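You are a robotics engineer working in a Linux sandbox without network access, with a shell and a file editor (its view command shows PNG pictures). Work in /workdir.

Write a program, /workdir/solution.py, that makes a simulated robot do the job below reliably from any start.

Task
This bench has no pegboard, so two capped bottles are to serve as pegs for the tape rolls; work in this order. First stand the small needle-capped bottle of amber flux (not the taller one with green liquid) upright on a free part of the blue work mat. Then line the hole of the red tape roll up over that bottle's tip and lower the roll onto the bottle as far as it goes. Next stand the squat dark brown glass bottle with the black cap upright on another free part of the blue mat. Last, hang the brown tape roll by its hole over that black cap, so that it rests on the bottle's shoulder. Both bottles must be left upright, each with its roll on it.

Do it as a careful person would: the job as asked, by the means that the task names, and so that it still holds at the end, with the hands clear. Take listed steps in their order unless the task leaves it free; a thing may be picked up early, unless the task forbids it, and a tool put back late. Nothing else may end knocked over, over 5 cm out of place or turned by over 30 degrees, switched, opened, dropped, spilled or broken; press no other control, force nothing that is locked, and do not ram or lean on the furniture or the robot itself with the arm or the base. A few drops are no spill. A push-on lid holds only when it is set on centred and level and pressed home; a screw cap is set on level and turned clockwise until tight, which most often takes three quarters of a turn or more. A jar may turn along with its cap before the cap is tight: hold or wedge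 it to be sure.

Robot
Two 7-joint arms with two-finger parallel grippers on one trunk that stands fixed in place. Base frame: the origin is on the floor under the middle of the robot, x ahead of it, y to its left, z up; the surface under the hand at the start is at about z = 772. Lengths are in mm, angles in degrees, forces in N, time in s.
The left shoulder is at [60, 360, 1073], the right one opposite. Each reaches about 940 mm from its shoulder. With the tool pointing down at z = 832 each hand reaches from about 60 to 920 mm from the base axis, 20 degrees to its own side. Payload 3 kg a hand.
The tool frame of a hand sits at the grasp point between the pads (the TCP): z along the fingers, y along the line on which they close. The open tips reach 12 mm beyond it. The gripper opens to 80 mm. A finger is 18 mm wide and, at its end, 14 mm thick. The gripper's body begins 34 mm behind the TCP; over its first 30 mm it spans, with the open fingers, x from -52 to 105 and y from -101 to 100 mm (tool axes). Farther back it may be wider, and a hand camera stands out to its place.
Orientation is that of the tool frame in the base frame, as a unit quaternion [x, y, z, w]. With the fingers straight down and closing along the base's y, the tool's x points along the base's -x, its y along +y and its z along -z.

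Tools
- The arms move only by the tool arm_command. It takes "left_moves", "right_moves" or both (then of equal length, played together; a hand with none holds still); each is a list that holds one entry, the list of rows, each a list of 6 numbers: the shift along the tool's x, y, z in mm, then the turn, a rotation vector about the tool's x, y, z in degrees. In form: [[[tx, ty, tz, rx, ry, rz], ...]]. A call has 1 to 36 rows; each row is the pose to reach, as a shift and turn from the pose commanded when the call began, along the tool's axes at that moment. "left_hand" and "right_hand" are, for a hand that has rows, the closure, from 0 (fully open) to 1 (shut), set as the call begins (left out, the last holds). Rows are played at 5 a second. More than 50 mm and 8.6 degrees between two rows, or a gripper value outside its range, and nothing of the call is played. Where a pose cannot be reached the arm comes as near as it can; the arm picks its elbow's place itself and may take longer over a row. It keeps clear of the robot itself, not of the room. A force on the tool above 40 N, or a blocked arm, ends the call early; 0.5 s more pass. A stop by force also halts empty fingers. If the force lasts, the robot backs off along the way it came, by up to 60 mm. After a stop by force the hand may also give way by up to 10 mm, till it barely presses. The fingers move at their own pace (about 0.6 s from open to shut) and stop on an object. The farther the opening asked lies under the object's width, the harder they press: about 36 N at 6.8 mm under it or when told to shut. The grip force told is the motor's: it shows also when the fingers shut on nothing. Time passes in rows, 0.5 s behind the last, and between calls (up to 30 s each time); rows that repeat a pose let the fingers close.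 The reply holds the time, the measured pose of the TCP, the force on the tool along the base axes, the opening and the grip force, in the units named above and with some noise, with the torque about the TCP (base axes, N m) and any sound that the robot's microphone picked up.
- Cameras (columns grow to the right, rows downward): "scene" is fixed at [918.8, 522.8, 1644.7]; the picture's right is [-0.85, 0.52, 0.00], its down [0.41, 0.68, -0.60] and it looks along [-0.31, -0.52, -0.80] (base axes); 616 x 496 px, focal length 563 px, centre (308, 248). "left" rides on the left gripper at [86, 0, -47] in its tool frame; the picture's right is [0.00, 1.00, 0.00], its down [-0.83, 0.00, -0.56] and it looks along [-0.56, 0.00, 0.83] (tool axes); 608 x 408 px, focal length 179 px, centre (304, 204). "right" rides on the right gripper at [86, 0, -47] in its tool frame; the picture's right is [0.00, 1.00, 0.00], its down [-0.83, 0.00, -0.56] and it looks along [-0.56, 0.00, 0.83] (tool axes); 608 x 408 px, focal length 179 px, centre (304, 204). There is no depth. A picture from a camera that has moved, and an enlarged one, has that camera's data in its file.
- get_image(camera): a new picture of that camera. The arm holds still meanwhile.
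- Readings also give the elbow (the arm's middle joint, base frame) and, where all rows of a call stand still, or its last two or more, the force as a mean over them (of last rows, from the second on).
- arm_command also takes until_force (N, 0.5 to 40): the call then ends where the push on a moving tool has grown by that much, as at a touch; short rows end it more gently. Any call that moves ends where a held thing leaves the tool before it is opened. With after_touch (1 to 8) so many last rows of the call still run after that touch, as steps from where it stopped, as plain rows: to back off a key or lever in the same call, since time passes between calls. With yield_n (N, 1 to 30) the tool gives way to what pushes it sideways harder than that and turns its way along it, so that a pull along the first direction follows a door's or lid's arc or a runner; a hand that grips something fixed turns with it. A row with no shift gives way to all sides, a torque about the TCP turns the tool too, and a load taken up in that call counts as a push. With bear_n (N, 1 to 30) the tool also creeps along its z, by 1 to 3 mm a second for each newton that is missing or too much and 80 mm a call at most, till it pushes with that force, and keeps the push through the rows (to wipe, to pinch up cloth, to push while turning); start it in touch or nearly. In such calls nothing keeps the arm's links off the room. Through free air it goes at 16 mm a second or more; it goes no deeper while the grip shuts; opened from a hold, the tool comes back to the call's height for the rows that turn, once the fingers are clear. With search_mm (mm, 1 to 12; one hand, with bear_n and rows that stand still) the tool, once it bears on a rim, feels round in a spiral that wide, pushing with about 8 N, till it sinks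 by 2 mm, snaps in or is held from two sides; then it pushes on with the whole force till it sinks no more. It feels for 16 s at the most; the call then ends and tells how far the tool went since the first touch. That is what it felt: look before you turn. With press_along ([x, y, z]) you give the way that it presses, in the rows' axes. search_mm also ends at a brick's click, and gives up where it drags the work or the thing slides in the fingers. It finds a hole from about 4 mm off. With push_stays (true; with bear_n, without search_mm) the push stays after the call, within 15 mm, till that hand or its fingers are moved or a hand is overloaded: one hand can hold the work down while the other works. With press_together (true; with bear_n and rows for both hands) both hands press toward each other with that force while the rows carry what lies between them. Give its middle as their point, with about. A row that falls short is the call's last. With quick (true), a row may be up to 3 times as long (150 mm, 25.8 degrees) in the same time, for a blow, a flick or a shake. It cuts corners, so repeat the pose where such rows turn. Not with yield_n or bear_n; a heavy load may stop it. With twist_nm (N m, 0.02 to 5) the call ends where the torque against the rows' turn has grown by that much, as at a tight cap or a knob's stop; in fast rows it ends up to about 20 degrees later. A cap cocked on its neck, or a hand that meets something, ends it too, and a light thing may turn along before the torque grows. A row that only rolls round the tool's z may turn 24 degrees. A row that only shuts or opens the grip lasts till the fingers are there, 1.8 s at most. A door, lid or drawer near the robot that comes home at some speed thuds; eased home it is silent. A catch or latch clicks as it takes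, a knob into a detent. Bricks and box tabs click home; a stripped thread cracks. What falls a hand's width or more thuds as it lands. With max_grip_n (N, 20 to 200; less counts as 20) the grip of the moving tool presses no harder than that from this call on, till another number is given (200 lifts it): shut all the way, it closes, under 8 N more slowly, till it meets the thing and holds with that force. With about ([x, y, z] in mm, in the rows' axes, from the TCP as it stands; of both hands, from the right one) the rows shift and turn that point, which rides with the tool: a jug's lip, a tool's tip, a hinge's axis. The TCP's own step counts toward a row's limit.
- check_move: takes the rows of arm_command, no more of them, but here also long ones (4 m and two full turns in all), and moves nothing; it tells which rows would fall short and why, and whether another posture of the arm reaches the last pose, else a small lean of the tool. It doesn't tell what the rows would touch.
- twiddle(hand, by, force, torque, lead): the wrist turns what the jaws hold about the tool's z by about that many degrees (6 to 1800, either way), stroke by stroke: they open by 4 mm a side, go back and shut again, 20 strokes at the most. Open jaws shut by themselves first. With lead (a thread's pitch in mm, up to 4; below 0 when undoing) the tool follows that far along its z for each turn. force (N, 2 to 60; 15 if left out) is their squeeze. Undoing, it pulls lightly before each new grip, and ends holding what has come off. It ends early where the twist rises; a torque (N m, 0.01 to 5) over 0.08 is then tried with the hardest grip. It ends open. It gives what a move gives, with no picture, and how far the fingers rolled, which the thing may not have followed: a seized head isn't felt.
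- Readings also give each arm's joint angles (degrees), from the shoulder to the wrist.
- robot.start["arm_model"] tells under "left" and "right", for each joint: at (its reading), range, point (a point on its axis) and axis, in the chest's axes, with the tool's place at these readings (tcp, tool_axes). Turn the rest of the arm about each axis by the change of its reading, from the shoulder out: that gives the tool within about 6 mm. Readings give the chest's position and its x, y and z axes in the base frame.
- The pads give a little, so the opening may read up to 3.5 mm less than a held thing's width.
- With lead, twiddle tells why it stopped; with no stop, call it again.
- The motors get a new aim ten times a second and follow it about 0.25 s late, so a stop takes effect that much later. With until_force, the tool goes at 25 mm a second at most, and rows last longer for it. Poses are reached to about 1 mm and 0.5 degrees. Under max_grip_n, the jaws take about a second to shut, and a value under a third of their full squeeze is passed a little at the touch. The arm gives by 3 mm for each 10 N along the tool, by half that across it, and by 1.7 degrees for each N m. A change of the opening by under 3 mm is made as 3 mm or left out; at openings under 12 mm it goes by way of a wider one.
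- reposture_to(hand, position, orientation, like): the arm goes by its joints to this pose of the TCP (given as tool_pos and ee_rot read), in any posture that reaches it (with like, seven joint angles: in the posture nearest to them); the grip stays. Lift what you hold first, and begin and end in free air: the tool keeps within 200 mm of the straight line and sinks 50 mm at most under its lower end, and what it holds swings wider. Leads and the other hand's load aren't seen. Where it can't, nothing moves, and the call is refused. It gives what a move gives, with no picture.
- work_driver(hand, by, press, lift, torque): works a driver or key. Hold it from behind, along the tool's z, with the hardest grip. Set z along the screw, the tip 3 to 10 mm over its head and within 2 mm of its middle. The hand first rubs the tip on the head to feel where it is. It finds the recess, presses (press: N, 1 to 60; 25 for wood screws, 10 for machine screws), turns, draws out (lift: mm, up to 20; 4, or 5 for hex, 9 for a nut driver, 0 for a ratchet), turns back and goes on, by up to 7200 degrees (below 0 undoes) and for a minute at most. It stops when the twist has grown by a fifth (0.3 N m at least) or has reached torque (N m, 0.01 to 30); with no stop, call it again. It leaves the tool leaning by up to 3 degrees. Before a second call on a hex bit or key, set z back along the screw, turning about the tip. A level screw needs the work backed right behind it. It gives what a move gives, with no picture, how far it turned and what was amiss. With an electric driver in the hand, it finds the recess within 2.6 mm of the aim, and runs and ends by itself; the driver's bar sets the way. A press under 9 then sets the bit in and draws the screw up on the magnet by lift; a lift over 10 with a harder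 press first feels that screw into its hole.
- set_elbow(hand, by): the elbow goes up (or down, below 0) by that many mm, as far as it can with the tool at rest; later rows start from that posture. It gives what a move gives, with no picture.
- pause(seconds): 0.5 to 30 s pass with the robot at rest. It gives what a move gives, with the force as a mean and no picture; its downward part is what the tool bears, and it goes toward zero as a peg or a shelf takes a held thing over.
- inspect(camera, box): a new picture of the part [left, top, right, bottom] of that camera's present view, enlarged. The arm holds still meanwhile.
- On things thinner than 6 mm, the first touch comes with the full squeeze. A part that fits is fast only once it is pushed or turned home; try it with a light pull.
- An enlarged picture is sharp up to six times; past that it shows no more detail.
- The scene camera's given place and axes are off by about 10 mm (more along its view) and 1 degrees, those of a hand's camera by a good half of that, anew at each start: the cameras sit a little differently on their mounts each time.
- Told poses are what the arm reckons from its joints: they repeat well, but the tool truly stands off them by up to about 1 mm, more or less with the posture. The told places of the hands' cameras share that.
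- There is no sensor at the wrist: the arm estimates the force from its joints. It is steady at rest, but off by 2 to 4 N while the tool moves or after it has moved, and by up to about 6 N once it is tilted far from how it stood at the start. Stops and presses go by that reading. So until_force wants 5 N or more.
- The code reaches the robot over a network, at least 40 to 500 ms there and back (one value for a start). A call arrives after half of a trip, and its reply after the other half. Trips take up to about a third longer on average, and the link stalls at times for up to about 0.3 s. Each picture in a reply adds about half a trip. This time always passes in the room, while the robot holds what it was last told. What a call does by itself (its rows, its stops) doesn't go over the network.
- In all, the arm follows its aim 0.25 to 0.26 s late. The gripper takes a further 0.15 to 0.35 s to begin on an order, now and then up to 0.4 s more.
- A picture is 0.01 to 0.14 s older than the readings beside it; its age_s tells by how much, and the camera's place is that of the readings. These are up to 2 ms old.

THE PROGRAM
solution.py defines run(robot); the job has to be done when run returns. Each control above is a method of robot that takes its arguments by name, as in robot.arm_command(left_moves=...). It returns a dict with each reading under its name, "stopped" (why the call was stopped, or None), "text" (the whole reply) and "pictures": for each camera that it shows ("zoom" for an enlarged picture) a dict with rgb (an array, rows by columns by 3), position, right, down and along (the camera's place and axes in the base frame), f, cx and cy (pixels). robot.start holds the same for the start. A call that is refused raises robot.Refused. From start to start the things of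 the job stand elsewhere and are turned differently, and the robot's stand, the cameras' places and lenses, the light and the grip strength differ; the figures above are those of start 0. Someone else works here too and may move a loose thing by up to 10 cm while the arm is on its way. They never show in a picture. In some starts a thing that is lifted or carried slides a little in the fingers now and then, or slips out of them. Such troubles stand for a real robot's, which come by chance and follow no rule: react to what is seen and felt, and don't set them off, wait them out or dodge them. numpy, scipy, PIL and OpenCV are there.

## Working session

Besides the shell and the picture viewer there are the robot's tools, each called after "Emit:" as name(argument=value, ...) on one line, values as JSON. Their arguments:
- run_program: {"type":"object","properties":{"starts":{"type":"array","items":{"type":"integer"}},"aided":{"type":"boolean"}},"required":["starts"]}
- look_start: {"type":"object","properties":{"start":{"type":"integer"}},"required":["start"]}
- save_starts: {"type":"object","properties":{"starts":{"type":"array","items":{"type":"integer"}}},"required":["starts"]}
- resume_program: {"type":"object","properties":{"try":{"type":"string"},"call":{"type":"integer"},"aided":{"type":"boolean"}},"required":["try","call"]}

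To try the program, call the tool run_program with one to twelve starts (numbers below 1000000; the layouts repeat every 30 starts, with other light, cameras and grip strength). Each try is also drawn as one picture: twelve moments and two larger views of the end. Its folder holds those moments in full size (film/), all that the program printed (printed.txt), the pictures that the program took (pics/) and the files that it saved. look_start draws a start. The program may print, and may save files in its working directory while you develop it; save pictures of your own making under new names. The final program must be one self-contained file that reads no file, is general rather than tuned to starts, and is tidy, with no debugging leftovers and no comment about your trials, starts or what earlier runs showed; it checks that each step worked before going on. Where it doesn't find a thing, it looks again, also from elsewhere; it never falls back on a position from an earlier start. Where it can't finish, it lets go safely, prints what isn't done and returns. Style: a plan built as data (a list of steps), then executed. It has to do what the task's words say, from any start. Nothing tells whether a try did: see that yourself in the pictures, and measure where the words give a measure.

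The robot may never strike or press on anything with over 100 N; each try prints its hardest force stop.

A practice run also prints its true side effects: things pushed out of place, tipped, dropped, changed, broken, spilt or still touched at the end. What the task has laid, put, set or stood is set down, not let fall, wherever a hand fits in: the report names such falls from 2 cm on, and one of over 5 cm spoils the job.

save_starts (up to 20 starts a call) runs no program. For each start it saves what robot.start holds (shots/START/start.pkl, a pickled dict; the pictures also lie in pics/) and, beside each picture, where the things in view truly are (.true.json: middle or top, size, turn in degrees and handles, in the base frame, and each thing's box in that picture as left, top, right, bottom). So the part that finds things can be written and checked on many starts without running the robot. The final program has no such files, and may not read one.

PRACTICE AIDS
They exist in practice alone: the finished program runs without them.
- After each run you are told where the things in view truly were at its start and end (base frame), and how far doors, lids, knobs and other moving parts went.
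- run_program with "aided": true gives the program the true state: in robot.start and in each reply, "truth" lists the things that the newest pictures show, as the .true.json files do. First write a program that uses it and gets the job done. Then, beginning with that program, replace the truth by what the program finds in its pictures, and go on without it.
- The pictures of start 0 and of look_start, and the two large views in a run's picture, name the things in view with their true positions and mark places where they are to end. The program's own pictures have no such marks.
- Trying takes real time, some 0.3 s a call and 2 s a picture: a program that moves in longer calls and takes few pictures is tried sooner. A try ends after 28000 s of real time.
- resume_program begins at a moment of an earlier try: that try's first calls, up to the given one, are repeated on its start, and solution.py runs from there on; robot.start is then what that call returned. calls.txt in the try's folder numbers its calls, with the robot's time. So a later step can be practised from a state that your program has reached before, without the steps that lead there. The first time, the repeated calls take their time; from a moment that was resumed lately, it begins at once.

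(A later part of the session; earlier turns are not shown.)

```bash
cd /workdir && ls && cat build.sh && cat p0_head.py && cat p1_vision.py
```

```text
__pycache__
body.py
build.sh
cal.py
cand.pkl
dbg.py
e1.py
e2.py
e3.py
e4.py
e5.py
e6.py
kin.py
kin0.py
m0.py
mont.py
p0_head.py
p1_vision.py
p2_motion.py
p3_job.py
pics
runs
shots
solution.py
start0
t1.py
t2.py
t3.py
t4.py
tab.py
tv.py
tv1.py
tv2.py
tv3.py
tv4.py
tv5.py
v
x1.py
xlib.py
xr.py
cat p0_head.py p1_vision.py p2_motion.py p3_job.py > body.py
if [ "$1" = final ]; then grep -v "^ *NOTE(" body.py > solution.py; else cat body.py dbg.py > solution.py; fi
python3 -m py_compile solution.py
"""Stands two bottles on the blue mat and hangs a tape roll on each.

Lengths are in mm and angles in degrees, in the base frame unless said otherwise.
"""
from dataclasses import dataclass
from typing import NamedTuple

import cv2
import numpy as np
from scipy.optimize import least_squares
from scipy.spatial.transform import Rotation

UP = np.array([0.0, 0.0, 1.0])
BENCH_Z = 765.0


def unit(v):
    return v / np.linalg.norm(v, axis=-1, keepdims=True)


def level(heading):
    """The level unit vector with this heading."""
    return np.array([np.cos(np.radians(heading)), np.sin(np.radians(heading)), 0.0])


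def heading_of(v):
    return np.degrees(np.arctan2(v[1], v[0]))


def apart(a, b):
    """The level distance between two points."""
    return np.linalg.norm((a - b)[..., :2], axis=-1)


class Setback(Exception):
    """Something went wrong that another go may mend."""


class Pose(NamedTuple):
    """The middle of a round thing and the direction of its axis, from foot to top."""
    centre: np.ndarray
    axis: np.ndarray

    @property
    def tilt(self):
        return np.degrees(np.arccos(np.clip(self.axis[2], -1, 1)))


# ---------------------------------------------------------------- the things

@dataclass(frozen=True)
class Thing:
    """A round thing: slices (height, radius, next height, next radius, colour) from its foot up.

    Colours are relative to white; None stands for a printed label. A roll has a core and a hole.
    """
    name: str
    slices: tuple
    middle: float
    core: float = 0.0
    hole: float = 0.0

    @property
    def radius(self):
        return max(max(s[1], s[3]) for s in self.slices)

    @property
    def height(self):
        return self.slices[-1][2]


WHITE, AMBER, CORE, BORE = (0.92, 0.95, 0.97), (0.78, 0.56, 0.42), (0.8, 0.84, 0.88), (0.33, 0.34, 0.35)
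GLASS, GLOSS, BLACK = (0.22, 0.17, 0.16), (0.35, 0.26, 0.22), (0.21, 0.21, 0.22)
FLUX = Thing("flux bottle", middle=24.5, slices=(
    (1, 10.4, 17, 10.4, AMBER), (17, 11.1, 30, 11.1, None), (30, 10.4, 34, 9.6, AMBER),
    (34, 9.6, 40.3, 6, AMBER), (40.3, 8.8, 52.3, 8.8, WHITE), (52.3, 6.6, 57.5, 6, WHITE),
    (57.5, 6, 59.3, 2.9, WHITE), (59.3, 2.9, 64.5, 1.8, WHITE), (64.5, 0.5, 78, 0.5, None)))
TETHER_TOP, TETHER_REACH = 32.0, 15.5
PRIMER = Thing("brown bottle", middle=15, slices=(
    (0, 12.8, 2.7, 15.4, GLASS), (2.7, 15.4, 17.5, 15.4, GLASS), (17.5, 15.4, 21, 13.1, GLASS),
    (21, 13.1, 24.3, 7.8, GLOSS), (24.3, 8, 37, 8, BLACK)))
GREEN_BOTTLE = Thing("green bottle", middle=40, slices=(
    (0, 13, 30, 13, (0.46, 0.9, 0.64)), (30, 13, 64, 10, None), (64, 8.8, 76, 8.8, WHITE),
    (76, 6.6, 88, 2, WHITE), (88, 0.5, 101, 0.5, None)))
RED_ROLL = Thing("red roll", middle=9, core=15.4, hole=13.35, slices=((0, 24, 18, 24, (0.77, 0.25, 0.23)),))
BROWN_ROLL = Thing("brown roll", middle=12, core=16.65, hole=14.5, slices=((0, 24, 24, 24, (0.43, 0.37, 0.31)),))


# ---------------------------------------------------------------- pictures

class View:
    """A picture in colours relative to white, its camera, and which pixels the hand leaves clear."""

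    def __init__(self, rgb, place, axes, focal, centre, clear):
        self.rgb, self.place, self.axes = rgb, place, axes
        self.focal, self.centre, self.clear = focal, centre, clear

    def project(self, points):
        v = (points - self.place) @ self.axes
        return self.centre + self.focal * v[..., :2] / np.maximum(v[..., 2:], 1)

    def pixels_per_mm(self, point):
        return self.focal / max((point - self.place) @ self.axes[:, 2], 1)

    def shrunk(self, factor):
        size = np.array(self.clear.shape[::-1]) // factor
        rgb, clear = (cv2.resize(a[:size[1] * factor, :size[0] * factor], size, interpolation=cv2.INTER_AREA)
                      for a in (self.rgb, self.clear))
        return View(rgb, self.place, self.axes, self.focal / factor, (self.centre + 0.5) / factor - 0.5, clear)


def sample(image, pixels):
    """The image's values at these pixels, and zero outside it."""
    flat = pixels.reshape(-1, pixels.shape[-2], 2).astype(np.float32)
    return cv2.remap(image, flat, None, cv2.INTER_LINEAR).reshape(pixels.shape[:-1] + image.shape[2:])


def fill(image, polygon, value):
    cv2.fillConvexPoly(image, np.round(np.clip(polygon, -9999, 9999) * 16).astype(np.int32), value, shift=4)


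def hull(pixels):
    return cv2.convexHull(pixels.astype(np.float32), returnPoints=False)[:, 0]


class Camera:
    """Turns the hand camera's pictures into views, correcting its mount and its colours."""

    def __init__(self):
        self.shift, self.turn, self.white = np.zeros(3), np.eye(3), np.full(3, 200.0)

    def view(self, picture, tcp, attitude, gap):
        told = Rotation.from_matrix(np.array([picture[k] for k in ("right", "down", "along")]).T).as_matrix()
        view = View((picture["rgb"] / self.white).astype(np.float32), picture["position"] + told @ self.shift,
                    told @ self.turn, picture["f"], np.array([picture["cx"], picture["cy"]]) - 0.5,
                    np.ones(picture["rgb"].shape[:2], np.float32))
        finger = np.array([(x, gap / 2 + y, z) for x in (-11, 11)
                           for y, z in ((0, 12), (15, 12), (0, -45), (32, -45))])
        palm = np.array([(x, y, z) for x, z in ((-52, -35), (20, -35), (20, -90)) for y in (-400, 400)])
        for part in (finger, finger * [1, -1, 1], palm):
            pixels = view.project(tcp + part @ attitude.T)
            fill(view.clear, pixels[hull(pixels)], 0)
        return view

    def calibrate(self, views):
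        """Finds the mount that makes the rays to matching features meet, and the colour of white."""
        sift = cv2.SIFT_create(contrastThreshold=0.02, enable_precise_upscale=True)
        rays, marks = [], []
        for view in views:
            grey = np.clip(view.rgb.mean(2) * 200, 0, 255).astype(np.uint8)
            points, mark = sift.detectAndCompute(grey, cv2.erode(view.clear, np.ones((21, 21))).astype(np.uint8))
            rays.append([(*(p.pt - view.centre) / view.focal, 1) for p in points])
            marks.append(mark)
        pairs = [(i, j, rays[i][a.queryIdx], rays[j][a.trainIdx]) for i in range(len(views)) for j in range(i)
                 for a, b in cv2.BFMatcher().knnMatch(marks[i], marks[j], k=2) if a.distance < 0.75 * b.distance]
        first, second, ray1, ray2 = map(np.array, zip(*pairs))
        axes, places = np.array([v.axes for v in views]), np.array([v.place for v in views])

        def misses(mount):
            turned = axes @ Rotation.from_rotvec(mount[3:], degrees=True).as_matrix()
            moved = places + axes @ mount[:3]
            a, b = np.einsum("nij,nj->ni", turned[first], ray1), np.einsum("nij,nj->ni", turned[second], ray2)
            base = moved[first] - moved[second]
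            slopes = np.c_[np.einsum("nij,ni->nj", turned[first], np.cross(base, b))[:, :2],
                           np.einsum("nij,ni->nj", turned[second], np.cross(base, a))[:, :2]]
            return views[0].focal * (a * np.cross(base, b)).sum(1) / np.linalg.norm(slopes, axis=1)

        mount = np.zeros(6)
        for scale in (3, 1, 0.4):
            mount = least_squares(misses, mount, loss="cauchy", f_scale=scale).x
        self.shift, self.turn = mount[:3], Rotation.from_rotvec(mount[3:], degrees=True).as_matrix()
        colours = np.concatenate([v.rgb[v.clear > 0] for v in views])
        self.white = self.white * np.median(colours[colours.min(1) > np.percentile(colours.min(1), 93)], axis=0)


# ---------------------------------------------------------------- matching a thing to pictures

CIRCLE = np.array([level(a)[:2] for a in range(0, 360, 6)])
QUARTER_TURN = np.array([[0, -1], [1, 0]])
VIVID = 2.5 * np.eye(3) - 0.5


class Face(NamedTuple):
    outline: np.ndarray
    colour: tuple
    light: float
    seen_through_last: bool = False


def faces(thing, pose, view):
    """The thing's faces from far to near, as convex outlines in space."""
    sight = view.place - pose.centre
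    eye = sight @ pose.axis + thing.middle
    toward = unit(sight - (sight @ pose.axis) * pose.axis + 1e-6)
    ring = CIRCLE @ np.array([toward, np.cross(pose.axis, toward)])

    def rim(height, radius):
        return pose.centre + (height - thing.middle) * pose.axis + radius * ring

    found = []
    for h0, r0, h1, r1, colour in sorted(thing.slices, key=lambda s: -abs(s[0] + s[2] - 2 * eye)):
        side = np.r_[rim(h0, r0), rim(h1, r1)]
        light = 0.65 + 0.35 * unit((h1 - h0) * toward + (r0 - r1) * pose.axis)[2]
        found.append(Face(side[hull(view.project(side))], colour, light))
        if not h0 < eye < h1:
            near, radius, far, sign = (h1, r1, h0, 1) if eye >= h1 else (h0, r0, h1, -1)
            light = 0.65 + 0.35 * sign * pose.axis[2]
            found.append(Face(rim(near, radius), colour, light))
            if thing.hole:
                found += [Face(rim(near, thing.core), CORE, light), Face(rim(near, thing.hole), BORE, 1),
                          Face(rim(far, thing.hole), None, 1, True)]
    return found


def draw(found, view, zoom, margin):
    """Paints each face's number. Returns that drawing and the view's pixel at its corner."""
    outlines = [view.project(face.outline) for face in found]
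    low = np.floor(np.concatenate(outlines).min(0)).astype(int) - margin
    size = np.ceil(np.concatenate(outlines).max(0)).astype(int) + margin + 1 - low
    drawing = np.zeros(np.minimum(size[::-1], 1500) * zoom, np.uint8)
    for number, (outline, face) in enumerate(zip(outlines, found), 1):
        layer = drawing.copy() if face.seen_through_last else drawing
        fill(layer, (outline - low + 0.5) * zoom - 0.5, number)
        if face.seen_through_last:
            drawing = np.where(drawing == number - 1, layer, drawing)
    return drawing, low


def likeness(thing, pose, view, offsets):
    """How much of the picture's variation the thing explains (0 to 1) at each offset from the pose.

    Its colours may differ somewhat from the expected ones, and its surroundings may have any one colour.
    """
    score = np.zeros(len(offsets))
    scale, spots = view.pixels_per_mm(pose.centre), view.project(pose.centre + offsets)
    shown = sample(view.clear, spots) > 0.5
    if scale > view.focal / 45 or not shown.any():
        return score
    found = faces(thing, pose, view)
    border = max(2, round(3 * scale))
    drawing, low = draw(found, view, 3, border)
    colours = list({face.colour for face in found} - {None})
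    shares = [[1] + [0] * len(colours) + [0]]
    shares += [[0] + [face.light * (face.colour == c) for c in colours] + [face.colour is None] for face in found]
    shares = cv2.resize(np.float32(shares)[drawing], None, fx=1 / 3, fy=1 / 3, interpolation=cv2.INTER_AREA)
    disc = cv2.getStructuringElement(cv2.MORPH_ELLIPSE, (2 * border + 1,) * 2)
    used = (cv2.dilate(1 - shares[..., 0], disc) > 0.5) & (shares[..., -1] < 0.2)
    shares = cv2.GaussianBlur(shares, (3, 3), 0.6)[used][:, :-1]

    pixels = (spots[shown] + low - view.project(pose.centre)).astype(np.float32)[:, None]
    pixels = pixels + np.argwhere(used)[:, ::-1].astype(np.float32)
    clear, rgb = sample(view.clear, pixels), cv2.transform(sample(view.rgb, pixels), VIVID)
    seen, count = rgb * clear[..., None], clear.sum(1) + 1e-3
    squares = np.einsum("snc,snc->s", seen, rgb)
    variation = squares - (seen.sum(1) ** 2).sum(1) / count

    stiffness = np.r_[0, (shares[:, 1:] ** 2).sum(0)] + 1e-3
    gram = clear @ (shares[:, :, None] * shares[:, None]).reshape(len(shares), -1)
    inverse = np.linalg.inv(gram.reshape(len(clear), len(stiffness), -1) + np.diag(stiffness))
    rest, measured = np.inf, shares.T @ seen
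    for gain in (0.6, 0.75, 0.9, 1.05, 1.2):
        expected = gain * np.array([(0, 0, 0)] + colours) @ VIVID
        pull = measured + stiffness[:, None] * expected
        rest = np.minimum(rest, squares + stiffness @ (expected ** 2).sum(1) - (pull * (inverse @ pull)).sum((1, 2)))
    score[shown] = np.maximum(1 - rest / variation.clip(1e-3), 0) * np.minimum(1, count / len(shares) / 0.8) ** 2
    return score


def scan(thing, view, guesses, offsets):
    """For each guessed pose, the offset at which the view is most like it: (likeness, pose), best first."""
    view = view.shrunk(max(1, round(view.pixels_per_mm(guesses[len(guesses) // 2].centre))))
    scores = [likeness(thing, guess, view, offsets) for guess in guesses]
    return sorted(((score.max(), Pose(guess.centre + offsets[score.argmax()], guess.axis))
                   for score, guess in zip(scores, guesses)), key=lambda entry: -entry[0])


def grid(reach, step):
    """Level offsets that fill a square."""
    line = np.arange(-(reach // step), reach // step + 1) * step
    return np.array([(x, y, 0.0) for x in line for y in line])


def edges(thing, pose, view):
    """Points on the thing's plain edges, their normals in the picture and the colours on both sides (or NaN)."""
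    found = faces(thing, pose, view)
    width = max(2.5, 0.7 * view.pixels_per_mm(pose.centre))
    drawing, low = draw(found, view, 1, int(width) + 2)
    shades = np.array([(np.nan,) * 3] + [np.multiply(f.colour or (np.nan,) * 3, f.light) for f in found])
    result = []
    for number, face in enumerate(found, 1):
        closed = np.r_[face.outline, face.outline[:1]]
        way = np.r_[0, np.cumsum(np.linalg.norm(np.diff(closed, axis=0), axis=1))]
        points, ahead = (np.array([np.interp(np.arange(0, way[-1]) + d, way, c, period=way[-1]) for c in closed.T]).T
                         for d in (0, 0.2))
        pixels = view.project(points)
        normals = unit((view.project(ahead) - pixels) @ QUARTER_TURN + 1e-9)
        normals *= np.sign(((pixels - pixels.mean(0)) * normals).sum(1))[:, None]
        deep, inner, outer, beyond = (
            drawing[tuple(np.clip(np.round(pixels + d * normals - low)[:, ::-1], 0, np.array(drawing.shape) - 1)
                          .astype(int).T)] for d in (-width, -1.5, 1.5, width))
        alike = np.abs(shades - shades[number]).max(1) < 0.3 * shades[number].max()
        plain = (inner == number) & (outer < number) & ((deep == number) | alike[deep])
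        plain &= ~(np.abs(shades[beyond] / shades[number] - 1).max(1) < 0.15)
        result.append((points[plain], normals[plain], np.stack([shades[inner], shades[beyond]], 1)[plain]))
    return [np.concatenate(part) for part in zip(*result)]


def edge_offsets(view, pixels, normals, sides, reach):
    """How far along each normal the picture's nearest edge of that kind lies, and its strength (0 to 1)."""
    steps, pitch = np.linspace(-reach - 3, reach + 3, 41, retstep=True)
    line = pixels[:, None] + steps[:, None] * normals[:, None]
    profile = sum(sample(view.rgb, line + d * (normals @ QUARTER_TURN)[:, None]) for d in (-1.5, 0, 1.5)) / 3
    sides = np.where(np.isnan(sides), np.stack([profile[:, :4].mean(1), profile[:, -4:].mean(1)], 1), sides)
    change = unit(np.diff(np.sqrt(sides + 0.02), axis=1) + 1e-6)
    slope = (np.gradient(np.sqrt(profile + 0.02), pitch, axis=1) * change).sum(2)
    slope = np.maximum(cv2.GaussianBlur(slope, (0, 1), 1 / pitch), 0)
    peaks = (slope[:, 1:-1] > slope[:, :-2]) & (slope[:, 1:-1] >= slope[:, 2:])
    best = (peaks * slope[:, 1:-1] * np.exp(-(steps[1:-1] / reach) ** 2)).argmax(1) + 1
    before, top, after = (slope[np.arange(len(best)), best + d] for d in (-1, 0, 1))
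    offset = steps[best] + pitch * np.clip((after - before) / (4 * top - 2 * (before + after) + 1e-9), -1, 1)
    return offset, peaks.any(1) * sample(view.clear, line).min(1) * top ** 2 / (top ** 2 + 0.012 ** 2)


def refine(thing, pose, view, spread, frame):
    """Moves the pose till the thing's edges lie on the picture's edges. Returns it and the share that do.

    spread: by how much its shift and turn along the frame's axes may be off.
    """
    prior, guess = np.kron(np.eye(2), frame.T) / np.r_[spread[:3], np.radians(spread[3:])][:, None], pose
    for reach in (2.5, 2.5, 1.5, 1.5, 1, 1, 0.6, 0.6, 0.4, 0.4):
        scale = view.pixels_per_mm(pose.centre)
        points, normals, sides = edges(thing, pose, view)
        shown = sample(view.clear, view.project(points)) > 0.99 if len(points) else []
        if np.sum(shown) < 40:
            return pose, 0.0
        points, normals, pixels = points[shown], normals[shown], view.project(points[shown])
        offsets, strengths = edge_offsets(view, pixels, normals, sides[shown], max(reach * scale, 1.5))
        slopes = np.array([((view.project(points + e / 100) - pixels) * normals).sum(1) * 100 for e in np.eye(3)]).T
        rows = np.r_[prior, np.c_[slopes, np.cross(points - pose.centre, slopes)] / scale]
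        misses = np.r_[prior @ np.r_[guess.centre - pose.centre, np.cross(pose.axis, guess.axis)], offsets / scale]
        weights = np.r_[np.ones(6), 4 * strengths / (1 + (2.5 * offsets / scale / reach) ** 2)]
        step = np.linalg.solve(rows.T * weights @ rows, rows.T * weights @ misses)
        pose = Pose(pose.centre + step[:3], Rotation.from_rotvec(step[3:]).apply(pose.axis))
    return pose, np.mean(strengths * (np.abs(offsets) < max(0.4 * scale, 1)))


def is_blue(rgb):
    red, green, blue = np.moveaxis(rgb, -1, 0)
    return (red < 0.55 * blue) & (green > 0.6 * blue) & (green < 1.05 * blue) & (blue > 0.4)


def tether_direction(pose, view):
    """The way from the flux bottle's axis to the cover on its tether, which shows white against the mat."""
    ways = np.array([level(a) for a in range(0, 360, 2)])
    rings = pose.centre + (TETHER_TOP - FLUX.middle) * UP + np.multiply.outer((13.0, 13.8, 14.6), ways)
    whiteness = sample(view.rgb, view.project(rings))[..., 0].mean(0)
    whiteness = sum(np.roll(whiteness, k) for k in range(-3, 4))
    return ways[whiteness.argmax()]


# ---------------------------------------------------------------- the bench

class Bench:
    """A plan of the bench in cells: where the mat is bare, and where other things lie about."""
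    CELL, CLUTTER_HEIGHT, SPACING = 4, 45, 2.8

    def __init__(self, views):
        self.cells = (grid(440, self.CELL) + [600, 0, BENCH_Z]).reshape(221, 221, 3)
        pixels = [view.project(self.cells) for view in views]
        weights = np.array([sample(v.clear, p) / np.linalg.norm(self.cells - v.place, axis=2) ** 4
                            for v, p in zip(views, pixels)])[..., None]
        rgb = (np.array([sample(v.rgb, p) for v, p in zip(views, pixels)]) * weights).sum(0) / (weights.sum(0) + 1e-20)
        self.bare = is_blue(rgb)
        ratio = (rgb + 0.01) / np.median(rgb[~self.bare & (self.cells[..., 0] < 600) & (rgb.sum(2) > 0)], axis=0)
        table = (ratio.max(2) < 1.25 * ratio.min(2)) & (np.abs(np.log(ratio.mean(2))) < 0.5)
        self.clutter = cv2.morphologyEx(np.uint8(~self.bare & ~table), cv2.MORPH_OPEN, np.ones((4, 4)))
        count, labels = cv2.connectedComponents(cv2.morphologyEx(np.uint8(self.bare), cv2.MORPH_OPEN, np.ones((3, 3))))
        sizes = np.bincount(labels.ravel())[1:]
        self.mat = np.zeros(labels.shape, np.uint8)
        if count > 1:
            cv2.fillConvexPoly(self.mat, cv2.convexHull(cv2.findNonZero(np.uint8(labels == 1 + sizes.argmax()))), 1)

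    def index(self, points):
        cell = np.round((points - self.cells[0, 0])[..., :2] / self.CELL).astype(int)
        return tuple(np.moveaxis(np.clip(cell, 0, len(self.cells) - 1), -1, 0))

    def on_mat(self, pose, radius):
        return self.mat[self.index(pose.centre + radius * np.c_[CIRCLE, np.zeros(len(CIRCLE))])].all()

    def heights(self, poses):
        """How high things reach in each cell, with these things among them."""
        heights = BENCH_Z - 20 + (self.CLUTTER_HEIGHT + 20.0) * self.clutter
        for thing, pose in poses.items():
            for height in np.arange(0, thing.height + 1, 4.0):
                point = pose.centre + (height - thing.middle) * pose.axis
                top = point[2] + 4 + thing.radius * np.sin(np.radians(pose.tilt))
                heights = np.maximum(heights, top * (apart(self.cells, point) < thing.radius + 8))
        return heights

    def free_spot(self, poses, shoulder, leave_room):
        """A roomy bare spot of the mat in easy reach; the far one of two such spots if a second is to follow."""
        room = cv2.distanceTransform(np.uint8(self.bare & (self.mat > 0)), cv2.DIST_L2, 5) * self.CELL
        for pose in poses.values():
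            room = np.minimum(room, apart(self.cells, pose.centre) / self.SPACING)
        usable = (room > 25) & (apart(self.cells, shoulder) < 840)
        if not usable.any():
            raise Setback("no free part of the mat is to be seen")
        spots, room = self.cells[usable], np.minimum(room[usable], 50)
        effort = 0.02 * apart(spots, shoulder)
        if not leave_room:
            return spots[(room - effort).argmax()]
        pairs = np.minimum(np.minimum.outer(room, room), apart(spots[:, None], spots) / self.SPACING)
        pair = list(np.unravel_index((pairs - np.add.outer(effort, effort)).argmax(), pairs.shape))
        return spots[pair][effort[pair].argmax()]
```

```bash
cd /workdir && cat p2_motion.py && cat p3_job.py
```

```text
# ---------------------------------------------------------------- the arm

def attitude(heading, lean, bank=0.0):
    """The tool's axes: its camera's side toward the heading and raised by the lean, its left raised by the bank."""
    return Rotation.from_euler("ZXY", (heading, bank, -lean), degrees=True).as_matrix() * [1, -1, -1]


def hand_points(opening):
    """Points on the sides of the fingers and of the gripper's body that can come lowest, in the tool's axes."""
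    fingers = [(x, side * (opening / 2 + y), z) for x in (-9, 9) for side in (-1, 1)
               for y, z in ((0, 12), (7, 12), (14, 12), (0, -10), (20, -10))]
    body = [(x, y, z) for y in range(-100, 101, 10) for x, z in [(x, -34) for x in range(-52, 53, 8)] + [(-52, -64)]]
    camera = [(x, y, -34) for x in range(57, 106, 8) for y in range(-30, 31, 10)]
    return np.array(fingers + body + camera, float)


def depth_below_tcp(lean):
    return -(hand_points(0) @ attitude(0, lean)[2]).min()


class Arm:
    """One arm, moved by the place of its TCP, its heading and its lean."""

    def __init__(self, robot, side):
        self.robot, self.side, self.reply = robot, side, robot.start
        model, chest = robot.start["arm_model"][side], np.array(robot.start["chest axes"]).T
        origin = np.array(robot.start["chest position"])
        self.home, self.limits = np.array(model["at"]), np.array(model["range"])
        self.pivots, self.pins = model["point"] @ chest.T + origin, unit(model["axis"] @ chest.T)
        self.home_tcp, self.home_axes = chest @ model["tcp"] + origin, chest @ np.array(model["tool_axes"]).T
        self.heading = -180.0
        self.take_reading()

    @property
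    def gap(self):
        return self.reply[self.side + "_finger_gap"]

    def measured(self):
        return (np.array(self.reply[self.side + "_tool_pos"]),
                Rotation.from_quat(self.reply[self.side + "_ee_rot"]).as_matrix())

    def take_reading(self):
        """Goes on from where the tool is, rather than from where it was sent."""
        self.position, self.axes = self.measured()
        self.heading += (heading_of(self.axes[:, 1]) + 90 - self.heading + 180) % 360 - 180
        self.lean = np.degrees(np.arctan2(self.axes[2, 0], -self.axes[2, 2]))
        self.bank = -np.degrees(np.arcsin(self.axes[2, 1]))

    def bearing(self, position):
        return heading_of(position - self.pivots[0])

    def joints_for(self, position, heading, lean):
        """The joint angles that reach this pose with the elbow up, or None."""
        bearing, goal, free = self.bearing(position), attitude(heading, lean), [0, 1, 3, 4, 5, 6]
        joints = np.array([bearing, 45, 0, 100, 0, 35, bearing - heading - 180])
        for _ in range(40):
            turn, shift, pivots, pins = np.eye(3), np.zeros(3), [], []
            turns = Rotation.from_rotvec(self.pins * np.radians(joints - self.home)[:, None]).as_matrix()
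            for own, pivot, pin in zip(turns, self.pivots, self.pins):
                pivots.append(turn @ pivot + shift)
                pins.append(turn @ pin)
                shift, turn = shift + turn @ (pivot - own @ pivot), turn @ own
            tcp = turn @ self.home_tcp + shift
            miss = np.r_[position - tcp, 200 * Rotation.from_matrix(goal @ (turn @ self.home_axes).T).as_rotvec()]
            if miss @ miss < 0.5:
                return joints
            slopes = np.c_[np.cross(pins, tcp - pivots), 200 * np.array(pins)].T[:, free]
            step = np.degrees(np.linalg.solve(slopes.T @ slopes + 20 * np.eye(6), slopes.T @ miss))
            joints[free] += step * min(1, 20 / np.abs(step).max())
            joints[3] = max(joints[3], 28)
        return None

    def strain(self, position, heading, lean):
        """How near this pose takes the arm to its limits or to a stretched wrist: 0 if easy, inf if beyond them."""
        joints = self.joints_for(position, heading, lean)
        if joints is None:
            return np.inf
        margin = min((joints - self.limits[:, 0]).min(), (self.limits[:, 1] - joints).min(), joints[3] - 24)
        return max(0, 20 - margin) + 0.3 * max(0, 25 - joints[5]) + 0.3 * max(0, abs(joints[4]) - 60) if margin > 3 else np.inf

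    def go(self, position, heading=None, lean=None, bank=0.0, step=40, rest=1, opening=None, **options):
        """Moves in a straight line, `step` mm a row. Returns whether a touch that was asked for ended it."""
        start = np.r_[self.position, self.heading, self.lean, self.bank]
        end = np.r_[position, self.heading if heading is None else heading, self.lean if lean is None else lean, bank]
        length, turn = np.linalg.norm((end - start)[:3]), np.abs(end - start)[3:].sum()
        count = int(np.ceil(max(length / step, turn / min(step, 7.5), 1)))
        path = list(np.linspace(start, end, count + 1)[1:]) + [end] * rest
        if opening is not None:
            options[self.side + "_hand"] = 1 - opening / 80
        for first in range(0, len(path), 20):
            part = path[first:first + 20]
            rows = [np.r_[(pose[:3] - self.position) @ self.axes,
                          Rotation.from_matrix(self.axes.T @ attitude(*pose[3:])).as_rotvec(degrees=True)].tolist()
                    for pose in part]
            self.reply = self.robot.arm_command(**{self.side + "_moves": [rows]}, **options)
            stopped, reached, pose = self.reply["stopped"], self.measured()[0], part[-1]
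            touched = bool(stopped) and "until_force" in options and "changed by as much" in stopped
            if touched:
                pose = start + (end - start) * np.clip((reached - start[:3]) @ (end - start)[:3] / max(length, 0.1) ** 2, 0, 1)
            elif stopped or np.abs(reached - pose[:3]).max() > 4:
                self.take_reading()
                raise Setback(stopped or "the arm fell short of a pose")
            self.position, (self.heading, self.lean, self.bank), self.axes = pose[:3], pose[3:], attitude(*pose[3:])
            if touched:
                return True
        return False

    def swing(self, position, heading, lean):
        """Goes by the joints to a pose in free air, into the posture with the elbow up."""
        joints = self.joints_for(position, heading, lean)
        if joints is None:
            raise Setback("a pose is out of reach")
        self.reply = self.robot.reposture_to(hand=self.side, position=position.tolist(), like=joints.tolist(),
                                             orientation=Rotation.from_matrix(attitude(heading, lean)).as_quat().tolist())
        self.heading = heading
        self.take_reading()
        if self.reply["stopped"]:
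            raise Setback(self.reply["stopped"])


# ---------------------------------------------------------------- the plan

@dataclass(frozen=True)
class Step:
    """Stand a bottle on the mat, or hang a roll on one so that its underside is `rest` above the bottle's foot.

    The thing is gripped `grip` above its foot, where it is `width` wide, with the fingers leaning by `lean`.
    """
    thing: Thing
    grip: float
    width: float
    lean: float
    peg: Thing = None
    rest: float = 0.0

    def __str__(self):
        return f"hang the {self.thing.name} on the {self.peg.name}" if self.peg else f"stand the {self.thing.name} on the mat"


PLAN = [
    Step(FLUX, grip=47, width=17.6, lean=45),
    Step(RED_ROLL, grip=17, width=48, lean=35, peg=FLUX, rest=0),
    Step(PRIMER, grip=17, width=31, lean=15),
    Step(BROWN_ROLL, grip=19, width=48, lean=20, peg=PRIMER, rest=20),
]
PARKED = (400, 520, 1150)
LOOKOUTS = [((480, -60, 1050), -70, 25), ((560, 0, 1020), -20, 35), ((600, 120, 1000), 30, 45),
            ((560, 60, 950), 10, 15), ((450, 80, 1000), -30, 35)]
CAMERA_IN_TOOL = np.array([86.0, 0.0, -47.0])
TRAVEL_Z = BENCH_Z + 180
GRIP_FORCE, TOUCH_FORCE = 20, 5
GOES_PER_STEP = 6


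# ---------------------------------------------------------------- finding things

class Eyes:
    """Looks through the working hand's camera and keeps what is known of the things' poses."""

    def __init__(self, robot, arm):
        self.robot, self.arm, self.camera = robot, arm, Camera()
        self.poses, self.floor = {}, BENCH_Z
        self.wide = self.view = self.bench = None

    def picture(self, point=None, size=0):
        """The whole view, or an enlarged one that shows `size` mm around the point."""
        if point is None:
            reply = self.robot.get_image(camera=self.arm.side)
        else:
            whole, (tcp, axes) = self.robot.start["pictures"][self.arm.side], self.arm.measured()
            frame = np.array(whole["rgb"].shape[1::-1])
            in_tool = Rotation.from_quat(self.robot.start[self.arm.side + "_ee_rot"]).as_matrix().T
            view = self.camera.view(whole, tcp, axes, self.arm.gap)
            view.place = tcp + axes @ in_tool @ (view.place - self.robot.start[self.arm.side + "_tool_pos"])
            view.axes = axes @ in_tool @ view.axes
            half = frame * np.clip(size * view.pixels_per_mm(point) / frame[1], 1 / 12, 1 / 2)
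            middle = np.clip(view.project(point), half, frame - half)
            reply = self.robot.inspect(camera=self.arm.side, box=np.r_[middle - half, middle + half].astype(int).tolist())
        self.shot = (next(iter(reply["pictures"].values())), *self.arm.measured(), self.arm.gap)
        self.view = self.camera.view(*self.shot)
        return self.view

    def survey(self, things):
        """Looks over the bench from several places: calibrates the camera, maps the bench, guesses at the things."""
        shots = []
        for position, heading, lean in LOOKOUTS:
            self.arm.go(position, heading, lean)
            self.picture()
            shots.append(self.shot)
        self.camera.calibrate([self.camera.view(*shot) for shot in shots])
        views = [self.camera.view(*shot) for shot in shots]
        self.bench = Bench(views)
        for thing in things:
            seen = [self.candidates(thing, view, self.bench.cells[110, 110], 400, lying=False) for view in views]
            agreed = [(sum(max([s ** 4 for s, p in found if apart(p.centre, pose.centre) < 15], default=0)
                           for found in seen) + score ** 4, pose) for score, pose in sum(seen, [])]
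            self.poses[thing] = max(agreed, key=lambda entry: entry[0])[1]
            NOTE('survey', self, thing.name, self.poses[thing].centre)
            self.bench.clutter[apart(self.bench.cells, self.poses[thing].centre) < 50] = 0

    def candidates(self, thing, view, middle, reach, lying):
        """The likeliest poses of the thing, upright or lying, within reach of a point: (likeness, pose)."""
        axes = [level(a) for a in range(0, 180 if thing.hole else 360, 15)] if lying else [UP]
        middle = np.r_[middle[:2], self.floor + (thing.radius if lying else thing.middle)]
        rough = scan(thing, view, [Pose(middle + o, a) for o in grid(reach, 44) for a in axes], grid(20, 4))[:8]
        fine = sorted((scan(thing, view, [pose], grid(4, 1.3))[0] for _, pose in rough), key=lambda entry: -entry[0])
        return [(score, pose) for i, (score, pose) in enumerate(fine)
                if all(apart(pose.centre, other.centre) > 15 for _, other in fine[:i])]

    def fit(self, thing, guesses, offsets, spread, frame=np.eye(3)):
        """Fits the thing to the newest view, from the best of the guesses. None if it isn't there."""
        fits = []
        for _, pose in scan(thing, self.view, guesses, offsets)[:3]:
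            pose, support = refine(thing, pose, self.view, spread, frame)
            score = scan(thing, self.view, [pose], np.zeros((1, 3)))[0][0]
            fits.append((support + score, pose))
            NOTE('fit', self, thing, pose, support, score)
        merit, pose = max(fits, key=lambda entry: entry[0])
        return pose if merit > 1.05 else None

    def examine(self, thing, guess, tilted=False):
        """Looks closely for the thing at a guessed pose, and notes its pose if it is there."""
        self.picture(guess.centre, np.hypot(thing.height * 0.6, thing.radius) + 14)
        if guess.tilt > 45:
            guesses = [Pose(guess.centre, level(heading_of(guess.axis) + turn)) for turn in (-10, 0, 10)]
            pose = self.fit(thing, guesses, grid(9, 1.5), (20, 20, 3, 10, 10, 10))
        else:
            pose = self.fit(thing, [guess], grid(12, 1), (20, 20, 6, *[10 if tilted else 1] * 3))
        if pose:
            self.poses[thing] = pose
        return pose

    def glance(self, thing, reach=140):
        """Looks for the thing from where the hand is: where it was last, then around there."""
        last = self.poses[thing]
        if self.examine(thing, last):
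            return self.poses[thing]
        wide = self.picture()
        for lying in (False, True):
            for score, guess in self.candidates(thing, wide, last.centre, reach, lying)[:3]:
                if score > 0.35 and self.examine(thing, guess):
                    return self.poses[thing]
        return None

    def in_hand(self, thing, expected):
        """The held thing's pose in the tool's axes. It may have slid or turned between the pads."""
        tcp, axes = self.arm.measured()
        centre, axis = tcp + axes @ expected.centre, axes @ expected.axis
        self.picture((centre + tcp) / 2, np.hypot(thing.height * 0.4, thing.radius) + 12)
        for turns in ((0,), (-36, -24, -12, 0, 12, 24, 36)):
            turned = [Rotation.from_rotvec(turn * axes[:, 1], degrees=True) for turn in turns]
            guesses = [Pose(tcp + turn.apply(centre - tcp) - drop * UP, turn.apply(axis))
                       for turn in turned for drop in ((0,) if len(turns) == 1 else (-5, 0, 5, 10))]
            offsets = np.array([axes @ (x, y, 0) for x in range(-10, 11) for y in (-1.5, 0, 1.5)])
            pose = self.fit(thing, guesses, offsets, (8, 2, 8, 2, 15, 2), axes)
            if pose:
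                return Pose((pose.centre - tcp) @ axes, pose.axis @ axes)
        raise Setback(f"the {thing.name} is not to be seen between the fingers")


# ---------------------------------------------------------------- doing the steps

class Job:
    def __init__(self, robot):
        self.robot, self.arm = robot, Arm(robot, "right")
        self.eyes = Eyes(robot, self.arm)
        self.poses, self.held, self.done = self.eyes.poses, None, set()

    # ---- getting about

    def ground(self, *ignored):
        return self.eyes.bench.heights({t: p for t, p in self.poses.items() if t not in ignored})

    def overlap(self, ground, points):
        return np.maximum(ground[self.eyes.bench.index(points)] - points[..., 2], 0)

    def cost(self, ground, position, heading, lean, opening):
        """How awkward a pose is for the arm, and how far the hand would reach into other things there."""
        hand = position + hand_points(opening) @ attitude(heading, lean).T
        return self.arm.strain(position, heading, lean) + 5 * np.sqrt(self.overlap(ground, hand).sum())

    def headings(self, position):
        return self.arm.bearing(position) - np.arange(-15, 301, 15)

    def rise(self):
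        """Draws the hand back along its fingers, and up to the height at which it travels."""
        if self.arm.position[2] < TRAVEL_Z - 60:
            self.arm.go(self.arm.position - 45 * self.arm.axes[:, 2], step=15, rest=0)
        if self.arm.position[2] < TRAVEL_Z - 20:
            self.arm.go(np.r_[self.arm.position[:2] - 30 * level(self.arm.heading)[:2] * (self.arm.lean > 30), TRAVEL_Z])

    def find(self, thing):
        """Looks for the thing from here, then from above its last place, then all over the bench."""
        if self.eyes.glance(thing):
            return
        last = self.poses[thing].centre
        bearing = self.arm.bearing(last)
        around = [(np.r_[(last - 110 * level(bearing - turn))[:2], TRAVEL_Z], bearing - turn, 30) for turn in (0, 60, 120)]
        for reach, lookouts in ((140, around), (400, LOOKOUTS)):
            for position, heading, lean in lookouts:
                if self.arm.strain(np.array(position), heading, lean) < np.inf:
                    self.rise()
                    self.arm.swing(np.array(position), heading, lean)
                    if self.eyes.glance(thing, reach):
                        return
        raise Setback(f"the {thing.name} is nowhere to be seen")

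    # ---- taking hold

    def grasp_for(self, step, opening):
        """The easiest free pose of the hand that takes the thing as it stands or lies: (TCP, heading, lean)."""
        thing, pose = step.thing, self.poses[step.thing]
        point, ground = pose.centre + (step.grip - thing.middle) * pose.axis, self.ground(thing, step.peg)
        options = []
        for heading in self.headings(point):
            for lean in (step.lean, step.lean + 10, step.lean + 20):
                position = point - 3 * (thing is FLUX) * level(heading)
                turn = abs(heading - self.arm.bearing(point) + 45)
                options.append((self.cost(ground, position, heading, lean, opening) + 3 * abs(lean - step.lean)
                                + 0.03 * turn, position, heading, lean))
        cost, *grasp = min(options, key=lambda option: option[0])
        if cost == np.inf:
            raise Setback(f"the {thing.name} is out of reach")
        return grasp

    def pick(self, step):
        """Closes in on the thing in stages, beginning anew when it is not where it was, and grips it."""
        thing, opening = step.thing, min(step.width + 32, 80) if step.thing is not FLUX else 42
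        for _ in range(6):
            position, heading, lean = self.grasp_for(step, opening)
            along, planned = attitude(heading, lean)[:, 2], self.poses[thing]
            self.rise()
            self.arm.swing(position - along * (position[2] - TRAVEL_Z) / along[2], heading, lean)
            self.find(thing)
            if apart(self.poses[thing].centre, planned.centre) > 15 or self.poses[thing].axis @ planned.axis < 0.95:
                continue
            for standoff, speed in ((60, 40), (0, 15)):
                before = self.poses[thing]
                goal = position + before.centre - planned.centre - standoff * along
                options = {"until_force": 2 * TOUCH_FORCE} if standoff == 0 else {"opening": opening}
                if self.arm.go(goal, heading, lean, step=speed, **options):
                    break
                if not self.eyes.examine(thing, before) or apart(self.poses[thing].centre, before.centre) > 3.5:
                    break
            else:
                self.floor_seen(thing)
                tcp, axes = self.arm.measured()
                self.held = Pose((self.poses[thing].centre - tcp) @ axes * [1, 0, 1], self.poses[thing].axis @ axes)
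                self.arm.go(self.arm.position, rest=6, opening=0, max_grip_n=GRIP_FORCE)
                if abs(self.arm.gap - step.width) > 6:
                    raise Setback(f"the fingers missed the {thing.name}")
                return
        raise Setback(f"the {thing.name} could not be taken")

    def floor_seen(self, thing):
        pass

    # ---- carrying

    def upright_lean(self):
        """The lean at which the held thing is upright."""
        return np.degrees(np.arctan2(self.held.axis[0], -self.held.axis[2]))

    def tcp_for(self, centre, heading, lean):
        return centre - attitude(heading, lean) @ self.held.centre

    def carry(self, step, goal, clearance):
        """Carries the thing till the camera looks down on the goal, where its middle is to come."""
        thing, lean, ground = step.thing, self.upright_lean(), self.ground(step.thing, step.peg)

        def poses_for(heading):
            final = self.tcp_for(goal, heading, lean)
            return final, final + clearance * UP - (attitude(heading, lean) @ CAMERA_IN_TOOL) * [1, 1, 0]

        heading = min(self.headings(goal), key=lambda h: self.cost(ground, poses_for(h)[0], h, lean, step.width + 20)
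                      + self.arm.strain(poses_for(h)[1], h, lean) / 2 + 0.03 * abs(h - self.arm.heading))
        end, start = np.r_[poses_for(heading)[1], heading, lean], np.r_[self.arm.position, self.arm.heading, self.arm.lean]
        ring = (thing.radius + 4) * CIRCLE[::5] @ np.array([[0, 1, 0], np.cross([0, 1, 0], self.held.axis)])
        load = np.concatenate([self.held.centre + (h - thing.middle) * self.held.axis + ring for h in (0, thing.height)])
        load, ground = np.r_[load, hand_points(step.width)], self.ground(thing)
        for height in np.arange(start[2] + 25, TRAVEL_Z + 40, 5):
            path = np.linspace(np.r_[start[:2], height, start[3:]], np.r_[end[:2], max(height, end[2]), end[3:]], 40)
            if not any(self.overlap(ground + 8, pose[:3] + load @ attitude(*pose[3:]).T).any() for pose in path):
                break
        self.arm.go(path[0, :3], step=15, rest=0)
        self.arm.go(path[-1, :3], heading, lean, step=25)
        self.check_hold(step)

    def check_hold(self, step):
        if abs(self.arm.gap - step.width) > 6:
            raise Setback(f"the {step.thing.name} has left the fingers")
        self.held = self.eyes.in_hand(step.thing, self.held)

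    def lower(self, centre, speed=2.0):
        """Lowers the held thing's middle toward a point. Returns whether it touched something on the way."""
        self.arm.take_reading()
        return self.arm.go(self.tcp_for(centre, self.arm.heading, self.arm.lean), step=speed, rest=0, until_force=TOUCH_FORCE)

    def held_centre(self):
        tcp, axes = self.arm.measured()
        return tcp + axes @ self.held.centre

    def let_go(self, step):
        self.poses[step.thing] = Pose(self.held_centre(), self.arm.axes @ self.held.axis)
        self.arm.go(self.arm.position, rest=4, opening=min(step.width + 24, 80))
        self.held = None
        self.arm.go(self.arm.position - 70 * self.arm.axes[:, 2], step=12)

    # ---- the two kinds of step

    def stand(self, step):
        thing, bench = step.thing, self.eyes.bench
        for _ in range(4):
            others = {t: p for t, p in self.poses.items() if t is not thing}
            spot = bench.free_spot(others, self.arm.pivots[0], leave_room=any(s.peg is None and s is not step and s not in self.done for s in PLAN))
            goal = spot + thing.middle * UP
            self.carry(step, goal, 25)
            view, near = self.eyes.picture(spot, 40), apart(bench.cells, spot) < 24
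            bench.bare[near] = is_blue(sample(view.rgb, view.project(bench.cells[near])))
            if bench.bare[near].mean() > 0.9:
                break
        lean = self.upright_lean()
        self.arm.go(self.tcp_for(np.r_[goal[:2], self.held_centre()[2]], self.arm.heading, lean), lean=lean, step=15, rest=0)
        self.arm.go(self.tcp_for(goal + 10 * UP, self.arm.heading, lean), step=12)
        self.check_hold(step)
        if not self.lower(goal - 14 * UP):
            raise Setback(f"the {thing.name} did not come to stand on the mat")
        self.eyes.floor = self.held_centre()[2] - thing.middle
        self.let_go(step)
        self.find(thing)

    def hang(self, step):
        roll, peg = step.thing, step.peg
        for _ in range(5):
            before = self.poses[peg]
            foot = before.centre - peg.middle * UP
            self.carry(step, foot + (step.rest + roll.middle) * UP, peg.height - step.rest + 12)
            if not self.eyes.glance(peg) or not self.stands(peg):
                raise Setback(f"the {peg.name} does not stand on the mat")
            if apart(self.poses[peg].centre, before.centre) < 5 and abs(self.upright_lean() - self.arm.lean) < 3:
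                break
        seen = self.poses[peg]
        foot = np.r_[(seen.centre + (peg.height / 2 - peg.middle) * seen.axis)[:2], self.eyes.floor + roll.middle]
        aside = tether_direction(seen, self.eyes.view) if peg is FLUX else np.zeros(3)
        NOTE('aside', self, aside)
        lean = self.upright_lean()
        self.arm.go(self.tcp_for(np.r_[foot[:2], self.held_centre()[2]], self.arm.heading, lean), lean=lean, step=15)
        self.check_hold(step)
        if peg is FLUX:
            self.thread(foot, aside)
        else:
            self.lower(foot + (step.rest + 8) * UP, 5) or self.lower(foot + (step.rest - 6) * UP, 1)
        NOTE('down', self, self.held_centre() - foot)
        self.let_go(step)
        self.eyes.examine(roll, self.poses[roll], tilted=True) or self.find(roll)

    def thread(self, foot, aside):
        """Takes the roll down the flux bottle, held toward the tether so that the cover on it passes the hole too."""
        snug = RED_ROLL.hole - FLUX.radius
        for extra, turn in ((1.2, 0), (2.2, 0), (1.5, 15), (1.5, -15), (0.3, 0)):
            way = level(heading_of(aside) + turn)
            blocked = (self.lower(foot + (snug + extra) * way + (TETHER_TOP + 16) * UP, 5)
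                       or self.lower(foot + (snug + extra) * way + (TETHER_TOP - 6) * UP, 1.5)
                       or self.lower(foot + snug * way + (TETHER_TOP - 14) * UP, 2)
                       or self.lower(foot + snug * way - 6 * UP, 2))
            NOTE('thread', self, extra, turn, blocked, self.held_centre() - foot)
            if self.held_centre()[2] < foot[2] + 3:
                return
            self.arm.go(np.r_[self.arm.position[:2], self.arm.position[2] + foot[2] + TETHER_TOP + 16 - self.held_centre()[2]], step=6)

    # ---- checking

    def stands(self, bottle):
        pose = self.poses[bottle]
        return (pose.tilt < 8 and self.eyes.bench.on_mat(pose, bottle.radius)
                and abs(pose.centre[2] - bottle.middle - self.eyes.floor) < 8)

    def holds(self, step):
        """Whether the step's result was there when its things were last seen."""
        if step.peg is None:
            return self.stands(step.thing)
        roll, peg = self.poses[step.thing], self.poses[step.peg]
        return (self.stands(step.peg) and apart(roll.centre, peg.centre) < 8 and roll.tilt < 30
                and roll.centre[2] - step.thing.middle < self.eyes.floor + step.rest + 6)

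    def recover(self, step):
        """After a setback: lets go, and looks where things have come to be."""
        if self.held:
            self.poses[step.thing] = Pose(np.r_[self.held_centre()[:2], self.eyes.floor + step.thing.middle], UP)
            self.held = None
        self.arm.go(self.arm.position, rest=3, opening=min(step.width + 32, 80))
        self.rise()
        self.find(step.thing)


def run(robot):
    job, goes = Job(robot), dict.fromkeys(PLAN, 0)
    Arm(robot, "left").go(PARKED)
    job.eyes.survey([step.thing for step in PLAN] + [GREEN_BOTTLE])
    while True:
        step = next((step for step in PLAN if not job.holds(step)), None)
        if step is None or goes[step] == 3:
            break
        goes[step] += 1
        NOTE('step', job, step)
        try:
            job.pick(step)
            job.hang(step) if step.peg else job.stand(step)
            job.done.add(step)
        except Setback as setback:
            print(f"{step}: {setback}")
            job.recover(step)
    job.rise()
    for step in PLAN:
        if not job.holds(step):
            print(f"not done: {step}")
```

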